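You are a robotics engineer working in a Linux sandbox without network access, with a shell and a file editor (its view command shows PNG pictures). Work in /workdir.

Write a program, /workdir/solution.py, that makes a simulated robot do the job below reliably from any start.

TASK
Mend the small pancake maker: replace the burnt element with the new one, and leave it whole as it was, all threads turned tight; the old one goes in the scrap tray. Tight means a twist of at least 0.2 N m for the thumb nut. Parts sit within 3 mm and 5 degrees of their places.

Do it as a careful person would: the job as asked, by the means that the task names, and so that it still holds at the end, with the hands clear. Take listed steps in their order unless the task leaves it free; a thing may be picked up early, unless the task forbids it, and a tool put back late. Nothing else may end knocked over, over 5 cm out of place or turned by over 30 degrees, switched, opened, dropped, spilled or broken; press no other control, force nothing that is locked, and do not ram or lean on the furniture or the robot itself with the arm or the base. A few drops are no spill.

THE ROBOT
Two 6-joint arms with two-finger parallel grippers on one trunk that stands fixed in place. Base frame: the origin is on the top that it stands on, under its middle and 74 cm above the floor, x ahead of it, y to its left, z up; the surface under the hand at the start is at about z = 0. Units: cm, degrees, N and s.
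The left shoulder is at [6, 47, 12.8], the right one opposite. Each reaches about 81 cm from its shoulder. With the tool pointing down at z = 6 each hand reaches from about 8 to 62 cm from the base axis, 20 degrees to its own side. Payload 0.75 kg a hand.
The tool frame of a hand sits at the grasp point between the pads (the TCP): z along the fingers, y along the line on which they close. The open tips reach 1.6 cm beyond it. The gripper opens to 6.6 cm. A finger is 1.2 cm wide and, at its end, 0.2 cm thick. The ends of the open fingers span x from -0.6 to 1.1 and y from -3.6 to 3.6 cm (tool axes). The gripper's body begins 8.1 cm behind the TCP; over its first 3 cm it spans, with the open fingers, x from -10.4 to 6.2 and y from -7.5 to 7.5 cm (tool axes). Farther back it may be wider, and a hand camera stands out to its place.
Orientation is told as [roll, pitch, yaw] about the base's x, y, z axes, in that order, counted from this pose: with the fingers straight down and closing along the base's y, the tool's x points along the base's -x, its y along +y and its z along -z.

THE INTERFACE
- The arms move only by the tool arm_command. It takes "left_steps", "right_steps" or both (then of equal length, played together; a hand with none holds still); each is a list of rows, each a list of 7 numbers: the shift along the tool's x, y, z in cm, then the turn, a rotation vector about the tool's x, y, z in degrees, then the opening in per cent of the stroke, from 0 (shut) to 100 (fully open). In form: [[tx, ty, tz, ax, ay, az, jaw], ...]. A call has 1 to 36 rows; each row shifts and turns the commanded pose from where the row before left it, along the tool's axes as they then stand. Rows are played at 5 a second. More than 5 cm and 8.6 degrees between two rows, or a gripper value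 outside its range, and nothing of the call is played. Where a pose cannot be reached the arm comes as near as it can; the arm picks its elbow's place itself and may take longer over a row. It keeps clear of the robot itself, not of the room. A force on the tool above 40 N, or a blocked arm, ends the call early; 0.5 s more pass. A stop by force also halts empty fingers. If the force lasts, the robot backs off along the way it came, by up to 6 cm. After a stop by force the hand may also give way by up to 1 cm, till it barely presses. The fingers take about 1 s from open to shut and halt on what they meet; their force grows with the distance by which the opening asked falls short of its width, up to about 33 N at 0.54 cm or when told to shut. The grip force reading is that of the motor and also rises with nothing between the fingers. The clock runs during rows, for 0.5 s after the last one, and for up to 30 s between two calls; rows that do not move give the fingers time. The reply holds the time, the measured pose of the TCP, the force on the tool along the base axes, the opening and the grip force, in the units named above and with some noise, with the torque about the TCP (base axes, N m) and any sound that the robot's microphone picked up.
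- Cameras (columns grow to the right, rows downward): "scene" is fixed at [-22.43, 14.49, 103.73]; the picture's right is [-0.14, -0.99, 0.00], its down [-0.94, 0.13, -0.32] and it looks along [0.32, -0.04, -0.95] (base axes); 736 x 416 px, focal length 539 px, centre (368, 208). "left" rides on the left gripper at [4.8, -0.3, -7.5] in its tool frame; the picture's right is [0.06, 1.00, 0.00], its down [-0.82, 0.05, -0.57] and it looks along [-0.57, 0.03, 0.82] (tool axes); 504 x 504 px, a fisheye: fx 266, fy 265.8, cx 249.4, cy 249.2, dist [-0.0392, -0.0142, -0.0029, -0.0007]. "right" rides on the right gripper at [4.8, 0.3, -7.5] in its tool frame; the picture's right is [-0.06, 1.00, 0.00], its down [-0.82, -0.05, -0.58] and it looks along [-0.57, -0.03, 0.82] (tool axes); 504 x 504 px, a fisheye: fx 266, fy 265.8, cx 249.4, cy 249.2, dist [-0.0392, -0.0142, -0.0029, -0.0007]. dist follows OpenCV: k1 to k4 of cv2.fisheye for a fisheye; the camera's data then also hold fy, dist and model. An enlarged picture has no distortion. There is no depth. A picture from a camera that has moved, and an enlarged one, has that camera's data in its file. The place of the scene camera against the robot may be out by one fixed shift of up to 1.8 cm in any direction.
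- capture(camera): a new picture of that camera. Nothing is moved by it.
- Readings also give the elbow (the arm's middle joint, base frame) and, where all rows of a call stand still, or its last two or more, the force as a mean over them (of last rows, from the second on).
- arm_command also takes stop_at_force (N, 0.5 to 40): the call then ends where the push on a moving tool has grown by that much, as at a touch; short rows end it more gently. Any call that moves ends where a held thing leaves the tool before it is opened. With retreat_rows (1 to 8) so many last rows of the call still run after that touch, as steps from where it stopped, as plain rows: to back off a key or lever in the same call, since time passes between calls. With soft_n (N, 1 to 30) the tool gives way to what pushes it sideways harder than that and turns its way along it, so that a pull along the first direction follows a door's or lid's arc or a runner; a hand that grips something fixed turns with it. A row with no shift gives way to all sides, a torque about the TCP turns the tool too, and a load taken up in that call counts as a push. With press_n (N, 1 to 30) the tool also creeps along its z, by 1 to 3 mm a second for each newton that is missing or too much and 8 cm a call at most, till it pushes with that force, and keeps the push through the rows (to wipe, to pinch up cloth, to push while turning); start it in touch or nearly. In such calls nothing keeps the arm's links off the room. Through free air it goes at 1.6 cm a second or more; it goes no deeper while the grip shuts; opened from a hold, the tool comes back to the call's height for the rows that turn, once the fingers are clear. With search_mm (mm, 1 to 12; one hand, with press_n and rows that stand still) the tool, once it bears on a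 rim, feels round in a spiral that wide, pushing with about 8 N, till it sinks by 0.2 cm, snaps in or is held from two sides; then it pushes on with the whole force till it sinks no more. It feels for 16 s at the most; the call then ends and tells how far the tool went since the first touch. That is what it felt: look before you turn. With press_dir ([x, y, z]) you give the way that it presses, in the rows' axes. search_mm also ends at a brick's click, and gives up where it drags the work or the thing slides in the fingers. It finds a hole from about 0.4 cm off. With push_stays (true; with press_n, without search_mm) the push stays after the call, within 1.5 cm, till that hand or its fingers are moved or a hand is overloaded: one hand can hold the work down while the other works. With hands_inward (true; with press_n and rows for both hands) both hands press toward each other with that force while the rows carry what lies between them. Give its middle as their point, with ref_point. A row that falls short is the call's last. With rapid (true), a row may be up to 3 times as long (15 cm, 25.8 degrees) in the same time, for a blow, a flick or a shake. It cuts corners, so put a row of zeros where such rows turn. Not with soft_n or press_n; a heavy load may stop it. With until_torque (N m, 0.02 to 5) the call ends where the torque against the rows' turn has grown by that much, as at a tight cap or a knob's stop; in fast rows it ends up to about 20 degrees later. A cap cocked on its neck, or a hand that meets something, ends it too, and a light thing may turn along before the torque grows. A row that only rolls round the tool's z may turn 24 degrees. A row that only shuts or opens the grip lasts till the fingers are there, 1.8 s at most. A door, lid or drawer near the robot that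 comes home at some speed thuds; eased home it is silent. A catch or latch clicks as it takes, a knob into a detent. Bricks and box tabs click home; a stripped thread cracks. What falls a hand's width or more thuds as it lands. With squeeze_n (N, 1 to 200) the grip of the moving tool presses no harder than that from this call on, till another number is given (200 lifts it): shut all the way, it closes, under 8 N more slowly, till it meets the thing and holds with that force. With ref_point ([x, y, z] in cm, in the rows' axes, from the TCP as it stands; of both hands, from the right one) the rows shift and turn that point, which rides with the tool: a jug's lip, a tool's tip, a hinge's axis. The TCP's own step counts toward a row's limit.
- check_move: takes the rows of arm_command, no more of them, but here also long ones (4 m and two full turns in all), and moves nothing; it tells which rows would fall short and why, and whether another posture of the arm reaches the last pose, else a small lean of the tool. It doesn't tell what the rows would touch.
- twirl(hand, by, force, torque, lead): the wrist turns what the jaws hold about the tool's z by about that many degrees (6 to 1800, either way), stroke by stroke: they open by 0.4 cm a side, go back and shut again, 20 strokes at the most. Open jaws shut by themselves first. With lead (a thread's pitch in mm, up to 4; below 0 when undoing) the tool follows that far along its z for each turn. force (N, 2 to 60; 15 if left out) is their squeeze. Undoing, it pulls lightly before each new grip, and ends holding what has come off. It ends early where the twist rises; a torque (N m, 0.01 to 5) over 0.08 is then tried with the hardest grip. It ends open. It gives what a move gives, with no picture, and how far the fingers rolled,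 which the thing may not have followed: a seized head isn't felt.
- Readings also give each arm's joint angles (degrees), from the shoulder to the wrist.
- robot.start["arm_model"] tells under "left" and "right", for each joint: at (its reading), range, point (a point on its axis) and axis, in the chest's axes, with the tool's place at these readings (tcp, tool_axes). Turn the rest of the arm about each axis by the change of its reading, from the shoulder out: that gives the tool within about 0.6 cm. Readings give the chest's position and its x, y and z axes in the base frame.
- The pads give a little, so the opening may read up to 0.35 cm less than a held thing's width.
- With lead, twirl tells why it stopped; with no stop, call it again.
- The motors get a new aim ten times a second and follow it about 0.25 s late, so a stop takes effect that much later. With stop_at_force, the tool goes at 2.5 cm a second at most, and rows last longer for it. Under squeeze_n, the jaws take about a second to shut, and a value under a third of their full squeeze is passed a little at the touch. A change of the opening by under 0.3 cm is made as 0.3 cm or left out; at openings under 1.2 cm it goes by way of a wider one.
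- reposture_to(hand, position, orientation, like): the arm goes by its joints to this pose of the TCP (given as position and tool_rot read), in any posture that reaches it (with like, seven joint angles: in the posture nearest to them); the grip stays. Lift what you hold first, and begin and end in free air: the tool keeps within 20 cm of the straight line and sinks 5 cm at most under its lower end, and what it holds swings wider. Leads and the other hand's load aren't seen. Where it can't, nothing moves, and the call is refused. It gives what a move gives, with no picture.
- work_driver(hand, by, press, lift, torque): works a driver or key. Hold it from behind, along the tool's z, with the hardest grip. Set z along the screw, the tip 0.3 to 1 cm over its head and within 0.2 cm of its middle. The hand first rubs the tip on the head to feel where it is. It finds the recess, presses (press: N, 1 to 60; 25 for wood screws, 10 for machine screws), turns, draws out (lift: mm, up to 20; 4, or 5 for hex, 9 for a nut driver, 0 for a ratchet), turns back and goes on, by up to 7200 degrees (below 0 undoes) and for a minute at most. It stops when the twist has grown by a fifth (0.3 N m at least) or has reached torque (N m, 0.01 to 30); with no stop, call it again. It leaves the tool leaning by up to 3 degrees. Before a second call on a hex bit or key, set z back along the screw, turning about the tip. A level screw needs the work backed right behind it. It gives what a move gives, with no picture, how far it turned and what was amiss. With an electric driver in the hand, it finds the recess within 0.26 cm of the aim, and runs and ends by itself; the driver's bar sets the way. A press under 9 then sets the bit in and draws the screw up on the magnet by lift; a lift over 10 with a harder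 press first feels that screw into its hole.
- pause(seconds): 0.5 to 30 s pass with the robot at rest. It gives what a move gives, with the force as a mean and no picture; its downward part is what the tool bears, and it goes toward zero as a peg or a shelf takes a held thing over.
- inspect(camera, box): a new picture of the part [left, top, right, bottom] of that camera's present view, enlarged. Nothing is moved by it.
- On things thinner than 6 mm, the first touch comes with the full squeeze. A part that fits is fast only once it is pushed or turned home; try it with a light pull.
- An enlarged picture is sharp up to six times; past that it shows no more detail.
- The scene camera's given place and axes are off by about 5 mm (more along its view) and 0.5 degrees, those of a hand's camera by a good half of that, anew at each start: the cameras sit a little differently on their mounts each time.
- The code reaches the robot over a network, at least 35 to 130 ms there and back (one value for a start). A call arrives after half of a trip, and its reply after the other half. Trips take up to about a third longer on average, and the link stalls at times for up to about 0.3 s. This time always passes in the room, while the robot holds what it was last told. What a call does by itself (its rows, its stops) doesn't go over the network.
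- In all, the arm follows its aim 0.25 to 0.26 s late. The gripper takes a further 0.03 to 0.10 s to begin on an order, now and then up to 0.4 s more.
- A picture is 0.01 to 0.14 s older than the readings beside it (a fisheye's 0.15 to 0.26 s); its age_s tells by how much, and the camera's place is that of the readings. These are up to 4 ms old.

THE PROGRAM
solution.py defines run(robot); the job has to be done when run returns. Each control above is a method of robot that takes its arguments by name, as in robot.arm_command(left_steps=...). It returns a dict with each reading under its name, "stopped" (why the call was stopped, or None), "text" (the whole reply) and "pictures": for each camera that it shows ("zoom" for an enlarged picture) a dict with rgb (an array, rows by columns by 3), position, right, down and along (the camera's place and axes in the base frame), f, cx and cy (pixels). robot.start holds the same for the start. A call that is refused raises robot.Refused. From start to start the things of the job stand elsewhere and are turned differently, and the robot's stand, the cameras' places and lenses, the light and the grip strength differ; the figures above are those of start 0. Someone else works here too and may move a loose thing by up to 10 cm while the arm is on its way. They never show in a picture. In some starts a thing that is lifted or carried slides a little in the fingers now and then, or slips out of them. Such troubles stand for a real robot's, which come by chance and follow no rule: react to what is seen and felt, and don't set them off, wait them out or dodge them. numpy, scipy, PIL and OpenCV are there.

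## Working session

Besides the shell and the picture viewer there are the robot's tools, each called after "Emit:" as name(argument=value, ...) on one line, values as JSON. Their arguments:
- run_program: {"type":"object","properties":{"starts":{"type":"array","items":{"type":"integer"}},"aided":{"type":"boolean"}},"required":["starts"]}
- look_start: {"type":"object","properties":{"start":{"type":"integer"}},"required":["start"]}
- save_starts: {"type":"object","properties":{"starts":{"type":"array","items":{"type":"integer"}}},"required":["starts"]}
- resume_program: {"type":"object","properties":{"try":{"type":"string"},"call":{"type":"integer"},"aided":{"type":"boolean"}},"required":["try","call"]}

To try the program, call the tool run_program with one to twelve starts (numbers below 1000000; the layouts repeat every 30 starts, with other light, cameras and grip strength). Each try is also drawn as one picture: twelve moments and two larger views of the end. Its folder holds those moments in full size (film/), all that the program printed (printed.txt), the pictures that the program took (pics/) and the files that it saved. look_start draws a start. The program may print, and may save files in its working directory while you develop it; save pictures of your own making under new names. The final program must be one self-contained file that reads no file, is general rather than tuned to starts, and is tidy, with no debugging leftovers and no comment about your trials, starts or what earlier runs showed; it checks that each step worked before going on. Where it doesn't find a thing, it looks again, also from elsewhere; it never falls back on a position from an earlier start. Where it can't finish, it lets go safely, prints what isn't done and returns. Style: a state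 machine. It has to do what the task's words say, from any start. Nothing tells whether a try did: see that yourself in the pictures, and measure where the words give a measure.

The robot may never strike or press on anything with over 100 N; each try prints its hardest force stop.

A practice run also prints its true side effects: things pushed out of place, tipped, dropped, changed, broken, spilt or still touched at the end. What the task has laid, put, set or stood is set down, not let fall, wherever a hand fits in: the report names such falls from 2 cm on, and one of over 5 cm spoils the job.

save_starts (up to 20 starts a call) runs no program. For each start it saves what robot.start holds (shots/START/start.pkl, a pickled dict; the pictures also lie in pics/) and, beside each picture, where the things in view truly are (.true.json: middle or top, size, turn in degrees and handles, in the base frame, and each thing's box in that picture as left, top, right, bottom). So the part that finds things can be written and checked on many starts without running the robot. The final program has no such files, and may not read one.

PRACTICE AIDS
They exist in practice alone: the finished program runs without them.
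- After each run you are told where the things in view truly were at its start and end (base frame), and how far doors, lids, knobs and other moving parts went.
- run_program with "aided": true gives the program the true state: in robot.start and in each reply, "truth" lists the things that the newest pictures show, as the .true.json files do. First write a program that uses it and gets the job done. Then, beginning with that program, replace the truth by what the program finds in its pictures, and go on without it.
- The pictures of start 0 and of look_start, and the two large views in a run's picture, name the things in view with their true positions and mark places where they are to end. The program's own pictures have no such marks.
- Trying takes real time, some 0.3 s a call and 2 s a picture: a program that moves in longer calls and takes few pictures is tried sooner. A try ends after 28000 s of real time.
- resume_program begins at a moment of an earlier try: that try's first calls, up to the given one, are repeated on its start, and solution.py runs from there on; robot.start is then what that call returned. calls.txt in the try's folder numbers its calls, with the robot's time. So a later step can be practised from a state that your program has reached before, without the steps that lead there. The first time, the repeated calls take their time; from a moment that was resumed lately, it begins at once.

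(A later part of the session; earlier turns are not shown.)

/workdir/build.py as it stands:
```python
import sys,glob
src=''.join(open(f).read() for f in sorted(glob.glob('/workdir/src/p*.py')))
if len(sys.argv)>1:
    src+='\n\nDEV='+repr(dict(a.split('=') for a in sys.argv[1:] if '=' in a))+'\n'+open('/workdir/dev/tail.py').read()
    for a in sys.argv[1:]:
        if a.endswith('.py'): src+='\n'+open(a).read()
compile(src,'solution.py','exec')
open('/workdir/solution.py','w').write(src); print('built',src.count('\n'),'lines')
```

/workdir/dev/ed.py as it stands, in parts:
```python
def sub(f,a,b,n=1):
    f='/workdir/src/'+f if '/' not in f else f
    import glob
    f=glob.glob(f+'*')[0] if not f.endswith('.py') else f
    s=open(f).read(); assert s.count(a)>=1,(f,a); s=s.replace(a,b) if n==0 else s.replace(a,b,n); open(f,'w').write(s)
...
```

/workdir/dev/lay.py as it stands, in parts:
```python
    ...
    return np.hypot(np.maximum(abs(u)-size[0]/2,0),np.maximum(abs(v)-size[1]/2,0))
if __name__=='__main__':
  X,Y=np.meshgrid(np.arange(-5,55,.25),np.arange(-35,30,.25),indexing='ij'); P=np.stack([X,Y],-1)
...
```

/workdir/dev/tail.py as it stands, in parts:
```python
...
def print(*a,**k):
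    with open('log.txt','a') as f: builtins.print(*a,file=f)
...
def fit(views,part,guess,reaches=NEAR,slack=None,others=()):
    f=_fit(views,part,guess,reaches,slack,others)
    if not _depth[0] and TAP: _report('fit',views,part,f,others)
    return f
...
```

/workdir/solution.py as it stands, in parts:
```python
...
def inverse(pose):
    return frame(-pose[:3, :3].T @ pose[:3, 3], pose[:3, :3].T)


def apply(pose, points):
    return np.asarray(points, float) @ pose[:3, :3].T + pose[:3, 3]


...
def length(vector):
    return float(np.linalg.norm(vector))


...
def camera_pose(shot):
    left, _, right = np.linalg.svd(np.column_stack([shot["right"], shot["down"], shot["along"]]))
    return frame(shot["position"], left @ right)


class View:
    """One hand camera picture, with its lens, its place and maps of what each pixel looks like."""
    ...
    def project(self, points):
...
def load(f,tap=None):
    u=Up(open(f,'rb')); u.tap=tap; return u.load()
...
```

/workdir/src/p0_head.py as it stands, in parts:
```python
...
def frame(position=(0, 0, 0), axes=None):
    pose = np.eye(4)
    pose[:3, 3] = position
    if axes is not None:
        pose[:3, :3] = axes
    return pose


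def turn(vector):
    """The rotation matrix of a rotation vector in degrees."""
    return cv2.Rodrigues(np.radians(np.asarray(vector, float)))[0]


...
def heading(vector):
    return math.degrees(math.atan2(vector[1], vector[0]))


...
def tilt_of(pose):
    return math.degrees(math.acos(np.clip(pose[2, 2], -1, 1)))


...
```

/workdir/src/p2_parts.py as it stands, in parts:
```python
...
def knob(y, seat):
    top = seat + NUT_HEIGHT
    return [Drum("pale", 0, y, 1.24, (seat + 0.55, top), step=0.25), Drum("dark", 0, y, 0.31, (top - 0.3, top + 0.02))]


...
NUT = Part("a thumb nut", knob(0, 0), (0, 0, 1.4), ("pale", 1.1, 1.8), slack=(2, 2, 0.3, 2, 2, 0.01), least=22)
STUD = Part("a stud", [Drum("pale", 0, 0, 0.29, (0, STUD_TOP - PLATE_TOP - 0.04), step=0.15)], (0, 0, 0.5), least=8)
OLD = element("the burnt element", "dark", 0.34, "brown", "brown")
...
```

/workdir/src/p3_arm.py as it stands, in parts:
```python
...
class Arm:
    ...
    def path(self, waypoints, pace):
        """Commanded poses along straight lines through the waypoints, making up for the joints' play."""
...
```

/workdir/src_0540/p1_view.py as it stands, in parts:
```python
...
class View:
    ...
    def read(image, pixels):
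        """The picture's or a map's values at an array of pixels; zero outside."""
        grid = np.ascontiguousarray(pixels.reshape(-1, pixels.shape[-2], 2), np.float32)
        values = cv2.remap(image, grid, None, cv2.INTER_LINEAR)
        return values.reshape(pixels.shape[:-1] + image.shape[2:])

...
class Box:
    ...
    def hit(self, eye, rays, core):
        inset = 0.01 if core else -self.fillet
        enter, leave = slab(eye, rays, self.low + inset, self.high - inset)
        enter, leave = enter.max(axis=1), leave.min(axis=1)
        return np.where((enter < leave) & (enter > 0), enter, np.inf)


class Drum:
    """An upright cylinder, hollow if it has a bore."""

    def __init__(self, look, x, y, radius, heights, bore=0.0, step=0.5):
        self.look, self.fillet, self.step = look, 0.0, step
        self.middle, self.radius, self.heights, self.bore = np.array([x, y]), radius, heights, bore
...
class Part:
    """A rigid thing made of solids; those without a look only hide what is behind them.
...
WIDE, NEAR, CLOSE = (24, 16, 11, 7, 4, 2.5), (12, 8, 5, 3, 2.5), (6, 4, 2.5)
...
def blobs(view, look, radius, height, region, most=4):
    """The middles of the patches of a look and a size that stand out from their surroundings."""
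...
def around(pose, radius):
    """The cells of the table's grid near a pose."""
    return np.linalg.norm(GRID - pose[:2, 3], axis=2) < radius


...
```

```bash
cd /workdir; python3 - <<'E'
import cv2,glob,numpy as np,json,os
# all hand pictures whose truth lists a tilted nut
out=[]
for d in ['046_start100','046_start101','046_start102','046_start103','049_start140']:
    fs=sorted(glob.glob(f'runs/{d}/pics/*.png'))
    print(d,len(fs),len(glob.glob(f'runs/{d}/pics/*.true.json')),[os.path.basename(f) for f in fs[-6:]])
E
sed -n 84,125p runs/046_start100/log.txt | cut -c1-150; ls runs/046_start10[0-3]/fits | grep NUT | tr '\n' ' '; cat runs/049_start140/pics/329_left.json | head -c 600
```

```text
046_start100 42 0 ['115_scene.png', '118_right.png', '125_right.png', '128_scene.png', '131_left.png', '133_scene.png']
046_start101 26 0 ['070_left.png', '071_right.png', '085_right.png', '088_scene.png', '091_left.png', '094_scene.png']
046_start102 34 0 ['091_right.png', '094_scene.png', '096_right.png', '100_left.png', '103_right.png', '106_scene.png']
046_start103 29 0 ['077_scene.png', '080_left.png', '084_right.png', '087_scene.png', '090_left.png', '093_scene.png']
049_start140 114 0 ['366_left.png', '368_left.png', '370_left.png', '372_left.png', '374_left.png', '375_scene.png']
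      TRUE new element [11.5, -19.5, 1.3] yaw -117.0 tilt 20 
      TRUE thumb nut [32.1, 19.1, 1.2] yaw -33.0 tilt 90 
      TRUE thumb nut [27.0, 0.4, 6.5] yaw 66.0 tilt 0 
      TRUE leaflet [51.9, 21.9, 13.3] yaw -83.0 tilt 0 
      TRUE small pancake maker [26.8, 10.8, 2.9] yaw -90.0 tilt 0 
      TRUE scrap tray [37.0, -16.5, 1.8] yaw -90.0 tilt 0 
      TRUE card insert [18.1, -15.7, 1.4] yaw -85.0 tilt 0 
   (65) search NUT: none
   (67) search NUT: none
   (69) search NUT: none
   (71) search NUT: none
   (73) search NUT: none
   (76) search NUT: none
   (79) search NUT: none
   (82) search NUT: none
   (84) search NUT: [ 11.74 -18.48   0.01   0.05  -0.03 108.  ] mid [ 11.74 -18.48   1.41] share 0.55 n 38
== undo_nuts at call 84 t 176
   (86) fit LIDDED: [27.09 10.88  0.04  0.08 -0.07  0.54] mid [27.08 10.87  4.52] share 0.86 n 191
   (86) fit NUT: [27.11  0.48  5.68  0.11 -0.03  0.54] mid [27.11  0.47  7.08] share 0.97 n 62
nut heights {'right': np.float64(0.759415703605562)} {'right': 0.0}
      TRUE thumb nut [27.0, 0.4, 6.5] yaw 66.0 tilt 0 
      90 right [ 26.97   0.49   8.68   0.21   0.47 -99.9 ] F [0.1 1.9 1.5] M [-0.09  0.    0.01] o 3.71
      TRUE thumb nut [27.0, 0.4, 6.5] yaw 63.0 tilt 0 
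      94 left [ 19.85  25.39  16.24  -0.95   0.12 -45.25] F [-0.1 -1.   0.4] M [ 0.03 -0.02 -0.03] o 6.59
      94 right [ 27.11   0.47   8.71   0.43  -0.12 119.69] F [ 1.1  0.3 -2.3] M [ 0.2  -0.07  0.02] o 2.3
      TRUE thumb nut [26.9, 0.4, 6.6] yaw -80.0 tilt 0 
   (98) fit NUT: [ 26.81   0.49   5.84   0.33   0.09 101.19] mid [26.81  0.48  7.24] share 0.86 n 31
   (98) fit LIDDED: [27.18 10.86  0.11  0.51 -0.56  0.03] mid [27.14 10.82  4.59] share 0.86 n 114
over seat [-0.32  0.08  0.93]
== park_nuts at call 101 t 199
== undo_nuts at call 102 t 202
   (104) fit LIDDED: [27.14 10.83  0.02  0.01 -0.1   0.12] mid [27.13 10.83  4.5 ] share 0.84 n 161
   (104) fit NUT: [27.15  0.43  5.53  0.01 -0.1   0.12] mid [27.15  0.43  6.93] share 0.00 n 0 BAD
undo_nuts: a nut is not on its stud
== recover at call 104 t 205
      TRUE well plate [26.9, 10.8, 4.2] yaw -90.0 tilt 0 
      TRUE new element [11.5, -19.5, 1.3] yaw -117.0 tilt 20 
      TRUE thumb nut [20.4, 2.6, 1.2] yaw -76.0 tilt 90 
      TRUE leaflet [51.9, 21.9, 13.3] yaw -83.0 tilt 0 
      TRUE small pancake maker [26.8, 10.8, 2.9] yaw -90.0 tilt 0 
      TRUE scrap tray [37.0, -16.5, 1.8] yaw -90.0 tilt 0 
      TRUE card insert [18.1, -15.7, 1.4] yaw -85.0 tilt 0 
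018_027_NUT.jpg 019_029_NUT.jpg 051_030_NUT.jpg 052_032_NUT.jpg 059_035_NUT.jpg 084_036_NUT.jpg 086_038_NUT.jpg 098_039_NUT.jpg 104_042_NUT.jpg 110_043_NUT.jpg 018_027_NUT.jpg 019_029_NUT.jpg 055_030_NUT.jpg 056_032_NUT.jpg 067_035_NUT.jpg 073_036_NUT.jpg 018_027_NUT.jpg 019_029_NUT.jpg 051_030_NUT.jpg 052_032_NUT.jpg 059_035_NUT.jpg 071_036_NUT.jpg 074_038_NUT.jpg 085_039_NUT.jpg 018_027_NUT.jpg 019_029_NUT.jpg 051_030_NUT.jpg 052_032_NUT.jpg 059_035_NUT.jpg 065_036_NUT.jpg 068_038_NUT.jpg 074_039_NUT.jpg {"position": [12.71, 30.86, 14.97], "right": [-0.0758, 0.9962, -0.0428], "down": [0.8219, 0.0867, 0.5629], "along": [0.5645, 0.0075, -0.8254], "f": 266.0, "cx": 249.4, "cy": 249.2, "fy": 265.8, "dist": [-0.0392, -0.0142, -0.0029, -0.0007], "model": "fisheye", "age_s": 0.201}
```

```bash
cd /workdir; python3 build.py >/dev/null; cat > /tmp/ln.py <<'E'
import sys; sys.path.insert(0,'/workdir')
from solution import *
import glob,json,os
from PIL import Image
CASES=[('046_start100',70,(32.1,19.1,1.2),-33),('046_start100',120,(20.4,2.6,1.2),-76),('046_start101',72,(26.8,-2.8,1.2),-123),('046_start102',72,(41.9,18.8,1.2),-174),('046_start102',72,(35.6,-3.9,1.1),162),('046_start103',72,(30.9,22.3,1.2),59),('046_start103',72,(27.5,2.7,6.2),-3),('049_start140',260,(18.1,43.4,1.2),147),('050_start140',295,(19.9,33.7,1.2),-120)]
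def views():
  for d,n0,p,yaw in CASES:
    k=0
    for f in sorted(glob.glob(f'/workdir/runs/{d}/pics/*t.png')):
        if int(os.path.basename(f)[:3])<n0: continue
        s=json.load(open(f[:-3]+'json')); s['rgb']=np.array(Image.open(f).convert('RGB'))
        pose=camera_pose(s); q=apply(inverse(pose),p)
        if np.degrees(np.arccos(q[2]/length(q)))>50 or length(q)>34: continue
        k+=1
        if k<=5: yield d,f,s,View(s,pose),p,yaw,length(q)
if __name__=='__main__':
  tiles=[]
  for d,f,s,v,p,yaw,dist in views():
        c=v.project(np.array(p)); im=cv2.getRectSubPix(s['rgb'][...,::-1].copy(),(100,100),tuple(map(float,c)))
        im=cv2.resize(im,(250,250),interpolation=cv2.INTER_CUBIC); cv2.putText(im,f'{d[-3:]} {os.path.basename(f)[:5]} {dist:.0f} {p[0]}',(3,14),0,.5,(0,0,255),1); tiles.append(im)
  while len(tiles)%6: tiles.append(tiles[0]*0)
  cv2.imwrite('/tmp/a.png',np.vstack([np.hstack(tiles[i:i+6]) for i in range(0,len(tiles),6)]))
E
python3 /tmp/ln.py
```

```text
(no output)
```

View /tmp/a.png

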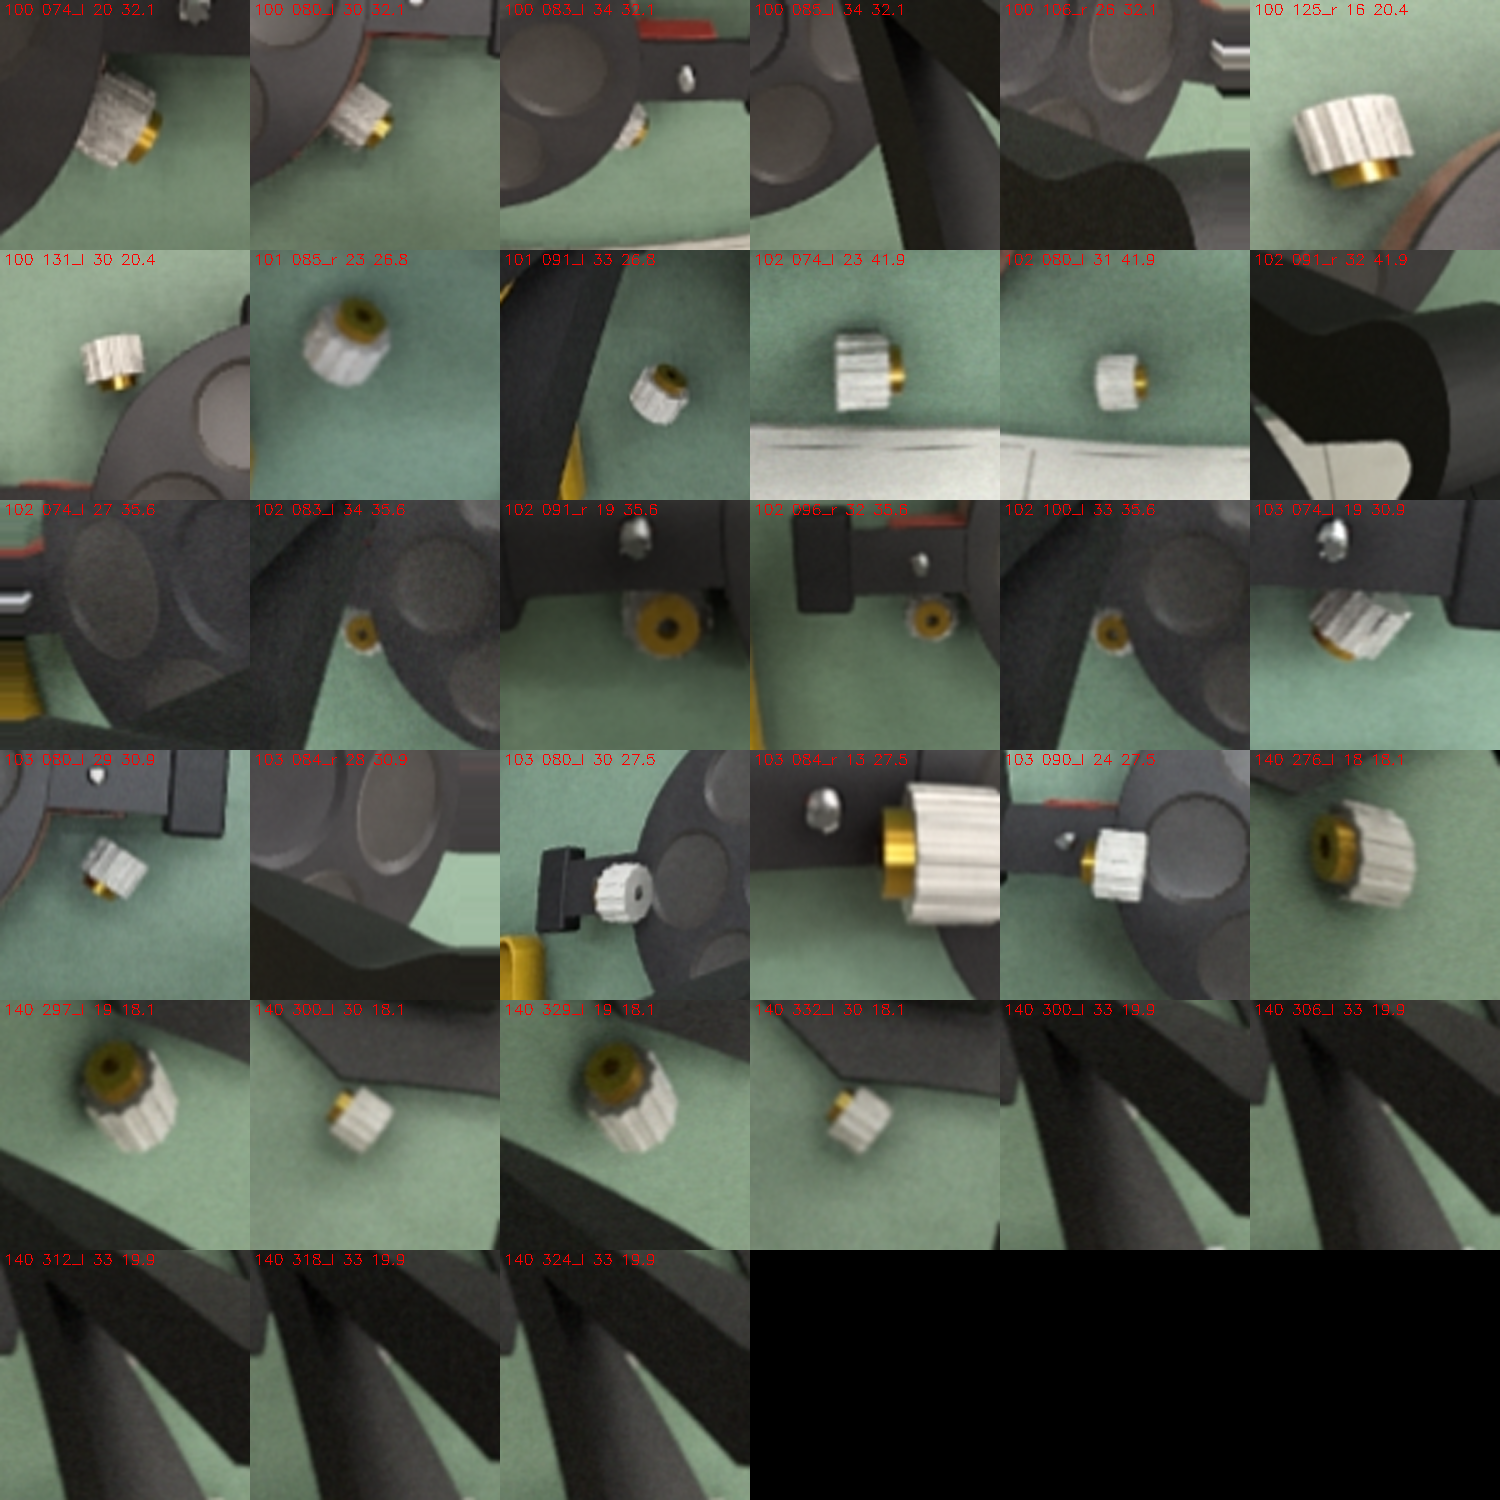

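```bash
cd /workdir; cp -r src src_0655; cat dev/ed.py; cat > /tmp/e.py <<'E'
exec(open('/workdir/dev/ed.py').read())
# solids: distance
sub('p1','''        return np.where((enter < leave) & (enter > 0), enter, np.inf)


class Drum:''','''        return np.where((enter < leave) & (enter > 0), enter, np.inf)

    def distance(self, points):
        return np.linalg.norm(points - np.clip(points, self.low, self.high), axis=1) - self.fillet


class Drum:''')
sub('p1','''        return np.where((enter < leave) & (enter > 0), enter, np.inf)


class Strap''','''        return np.where((enter < leave) & (enter > 0), enter, np.inf)

    def distance(self, points):
        beside = np.linalg.norm(points[:, :2] - self.middle, axis=1) - self.radius
        return np.hypot(beside.clip(0), points[:, 2] - np.clip(points[:, 2], *self.heights))


class Strap''')
sub('p2','''STUD = Part(''','''STRAY_NUT = Part(NUT.name, knob(0, 0) + [Drum("yellow", 0, 0, 0.8, (0, 0.55), step=0.2)], NUT.middle, least=24, share=0.62)
NUT_RESTS = [np.eye(3), turn((180, 0, 0))] + [turn((0, 0, yaw)) @ turn((0, 90, 0)) for yaw in range(0, 360, 30)]
STUD = Part(''')
open('/workdir/src/p2_parts.py','a').write('''

def fit_stray_nut(view, guess, reaches=NEAR):
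    """Fits a nut that stands or lies on a level surface."""
    upward = np.abs(guess[2, :3]) > 0.7
    return fit([view], STRAY_NUT, guess, reaches, np.r_[np.where(upward, 0.2, 2), np.where(upward, 25, 2)[:2], 0.01])


def search_stray_nuts(view, level, region):
    """Fits a nut, in each way that it may rest on a level, to the patches in a region that could be one."""
    middles = blobs(view, "pale", 1.1, level + 1.7, region, 3) + blobs(view, "yellow", 0.8, level + 2.0, region, 1)
    return [fit_stray_nut(view, frame((*middle, level + 1.25), axes) @ frame(-NUT.middle)) for middle in middles for axes in NUT_RESTS]
''')
E
python3 /tmp/e.py; python3 build.py; cat > /tmp/ln2.py <<'E'
import sys; sys.path.insert(0,'/tmp')
from ln import *
import time
from multiprocessing import Pool
np.set_printoptions(precision=1,suppress=True)
V=list(views())
def one(i):
    d,f,s,v,p,yaw,dist=V[i]; t=time.time()
    v=View(s,v.pose,View(dict(json.load(open(f'/workdir/runs/{d}/pics/000_{f.split("_")[-1][:-4]}.json')),rgb=np.array(Image.open(f'/workdir/runs/{d}/pics/000_{f.split("_")[-1]}').convert('RGB'))),np.eye(4)).table_colour)
    fs=search_stray_nuts(v,0,around(frame(p),16))+search_stray_nuts(v,4.8,around(frame(p),10))
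    fs.sort(key=lambda f:-f.merit); o=[]
    for q in fs:
        m=apply(q.pose,NUT.middle)
        if all(length(m-a)>1.5 or q.pose[:3,2]@b<.8 for a,b,_ in o): o.append((m,q.pose[:3,2],q))
    return f"{d[-3:]} {f[-13:-4]} d{dist:.0f} {p} y{yaw} {time.time()-t:.1f}s | "+' | '.join(f"{m} t{tilt_of(q.pose):.0f} h{heading(a):.0f} s{q.share:.2f} n{q.count}" for m,a,q in o[:3])
print('\n'.join(Pool(8).map(one,range(len(V)-5))))
E
OMP_NUM_THREADS=1 python3 /tmp/ln2.py; nproc
```

```text
def sub(f,a,b,n=1):
    f='/workdir/src/'+f if '/' not in f else f
    import glob
    f=glob.glob(f+'*')[0] if not f.endswith('.py') else f
    s=open(f).read(); assert s.count(a)>=1,(f,a); s=s.replace(a,b) if n==0 else s.replace(a,b,n); open(f,'w').write(s)
def block(f,start,end,new):
    import glob
    f=glob.glob('/workdir/src/'+f+'*')[0]; s=open(f).read(); i=s.index(start); j=s.index(end,i+1) if end else len(s)
    open(f,'w').write(s[:i]+new+s[j:])
built 1734 lines
100 /074_left d20 (32.1, 19.1, 1.2) y-33 7.3s | [32.  18.7  1.2] t91 h-111 s0.70 n53 | [32.  18.8  1.3] t90 h69 s0.48 n41 | [41.9 31.9  1.3] t90 h-154 s0.40 n26
100 /080_left d30 (32.1, 19.1, 1.2) y-33 6.4s | [31.7 18.4  1.2] t90 h-123 s0.80 n70 | [31.7 18.5  1.2] t90 h58 s0.70 n53 | [31.7 18.5  1.2] t1 h153 s0.53 n39
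100 /083_left d34 (32.1, 19.1, 1.2) y-33 7.0s | [41.2 33.7  1.3] t90 h-81 s0.39 n29 | [31.7 18.7  1.2] t0 h-99 s0.38 n25 | [41.3 33.7  1.3] t90 h94 s0.33 n30
100 /085_left d34 (32.1, 19.1, 1.2) y-33 5.6s | [42.9 22.3  1.3] t90 h-160 s0.38 n25 | [44.6 23.1  1.3] t90 h-157 s0.36 n24 | [39.9 19.5  6.1] t90 h-157 s0.36 n24
100 106_right d26 (32.1, 19.1, 1.2) y-33 6.3s | [44.2 10.9  1.3] t90 h116 s0.44 n33 | [37.6 18.5  6. ] t90 h-172 s0.45 n29 | [45.5 21.6  1.2] t90 h-49 s0.42 n31
100 125_right d16 (20.4, 2.6, 1.2) y-76 7.4s | [20.6  2.1  1.1] t88 h-167 s0.86 n78 | [20.7  2.1  1.1] t92 h13 s0.76 n58 | [20.3  2.   1.2] t0 h-79 s0.47 n33
100 /131_left d30 (20.4, 2.6, 1.2) y-76 6.1s | [19.7  2.1  1.3] t89 h-167 s0.91 n85 | [19.7  2.1  1.3] t91 h13 s0.78 n56 | [19.5  2.1  1.3] t0 h79 s0.62 n45
101 085_right d23 (26.8, -2.8, 1.2) y-123 7.7s | [25.4 -3.5  1.1] t90 h-38 s0.97 n78 | [25.2 -3.4  1.2] t90 h138 s0.61 n43 | [25.1 -3.6  1.2] t90 h-81 s0.47 n40
101 /091_left d33 (26.8, -2.8, 1.2) y-123 6.1s | [27.7 -1.1  1.2] t90 h-32 s0.93 n81 | [27.6 -1.   1.3] t90 h151 s0.61 n46 | [27.6 -1.   1.3] t0 h-119 s0.58 n38
102 /074_left d23 (41.9, 18.8, 1.2) y-174 5.2s | [41.8 18.3  1.3] t90 h-82 s0.92 n68 | [41.7 18.3  1.3] t90 h98 s0.61 n50 | [41.8 18.   1.2] t90 h-167 s0.50 n32
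102 /080_left d31 (41.9, 18.8, 1.2) y-174 5.6s | [42.3 18.5  1.3] t89 h-84 s0.86 n81 | [42.3 18.6  1.3] t91 h95 s0.78 n57 | [42.3 18.6  1.2] t0 h99 s0.53 n35
102 091_right d32 (41.9, 18.8, 1.2) y-174 5.1s | [46.3  2.9  1.3] t92 h-77 s0.51 n38 | [43.  16.2  6.1] t90 h-170 s0.50 n32 | [42.7 15.9  6.1] t90 h-95 s0.42 n27
102 /074_left d27 (35.6, -3.9, 1.1) y162 4.1s | [47.8  6.8  1.3] t90 h160 s0.43 n28 | [ 39.7 -15.6   1.3] t90 h-92 s0.61 n14 | [47.8  6.8  1.3] t0 h108 s0.37 n26
102 /083_left d34 (35.6, -3.9, 1.1) y162 6.2s | [47.1  1.1  1.3] t90 h177 s0.38 n25 | [47.2  1.1  1.3] t0 h76 s0.38 n25 | [43.4  2.   6.1] t90 h174 s0.38 n25
102 091_right d19 (35.6, -3.9, 1.1) y162 6.3s | [46.3  2.9  1.3] t92 h-77 s0.51 n38 | [41.3  1.3  6.1] t91 h-77 s0.38 n28 | [46.3  2.8  1.3] t89 h100 s0.34 n31
102 096_right d32 (35.6, -3.9, 1.1) y162 6.3s | [46.4  4.2  1.3] t91 h-76 s0.47 n35 | [42.8  2.8  6.1] t91 h-76 s0.47 n35 | [46.5  4.6  1.3] t0 h-73 s0.39 n26
102 /100_left d33 (35.6, -3.9, 1.1) y162 5.9s | [47.1  1.1  1.3] t90 h173 s0.39 n26 | [43.4  1.9  6.1] t90 h172 s0.38 n24 | [47.2  1.1  1.3] t0 h78 s0.36 n24
103 /074_left d19 (30.9, 22.3, 1.2) y59 5.5s | [30.4 21.8  1.2] t90 h150 s0.41 n33 | [34.7 27.5  6.1] t90 h-64 s0.38 n25 | [34.6 27.6  6.1] t90 h117 s0.39 n24
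103 /080_left d29 (30.9, 22.3, 1.2) y59 5.6s | [30.6 21.8  1.2] t90 h152 s0.92 n67 | [30.6 21.8  1.2] t90 h-29 s0.62 n51 | [30.9 21.6  1.2] t0 h-139 s0.55 n37
103 084_right d28 (30.9, 22.3, 1.2) y59 5.6s | [45.2 27.4  1.3] t90 h-134 s0.48 n32 | [41.6 23.   1.2] t90 h141 s0.44 n33 | [37.7 19.3  6. ] t91 h141 s0.40 n31
103 /080_left d30 (27.5, 2.7, 6.2) y-3 6.6s | [28.3  2.7  6. ] t90 h91 s0.91 n63 | [28.3  2.7  6. ] t0 h24 s0.77 n51 | [28.3  2.7  6. ] t180 h-169 s0.53 n46
103 084_right d13 (27.5, 2.7, 6.2) y-3 6.0s | [27.   4.3  6.3] t87 h91 s0.84 n75 | [44.6  2.6  1.3] t89 h-88 s0.45 n35 | [28.8  5.   1.2] t90 h91 s0.42 n37
103 /090_left d24 (27.5, 2.7, 6.2) y-3 5.7s | [27.2  2.5  6.1] t91 h89 s0.97 n72 | [27.2  2.5  6.1] t89 h-91 s0.55 n51 | [27.5  1.9  1.2] t1 h77 s0.53 n38
140 /276_left d18 (18.1, 43.4, 1.2) y147 5.9s | [17.5 43.5  1.2] t90 h62 s0.77 n60 | [30.6 34.4  1.2] t90 h175 s0.58 n38 | [30.6 34.3  1.2] t0 h115 s0.55 n35
140 /297_left d19 (18.1, 43.4, 1.2) y147 4.4s | [17.3 43.4  1.2] t90 h59 s0.84 n67 | [17.2 43.2  1.2] t90 h-126 s0.51 n34 | [17.3 43.2  1.2] t0 h-27 s0.50 n32
140 /300_left d30 (18.1, 43.4, 1.2) y147 3.9s | [17.9 42.8  1.3] t90 h58 s0.75 n51 | [17.9 42.8  1.3] t90 h-123 s0.71 n44 | [17.9 42.6  1.2] t0 h-39 s0.48 n35
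140 /329_left d19 (18.1, 43.4, 1.2) y147 4.1s | [17.3 43.3  1.2] t90 h59 s0.88 n70 | [17.2 43.1  1.3] t90 h-116 s0.56 n36 | [17.3 43.2  1.2] t1 h-38 s0.50 n32
140 /332_left d30 (18.1, 43.4, 1.2) y147 3.6s | [18.  42.8  1.3] t90 h58 s0.73 n49 | [17.9 42.7  1.3] t90 h-120 s0.72 n46 | [17.9 42.5  1.2] t0 h-43 s0.49 n36
2
```

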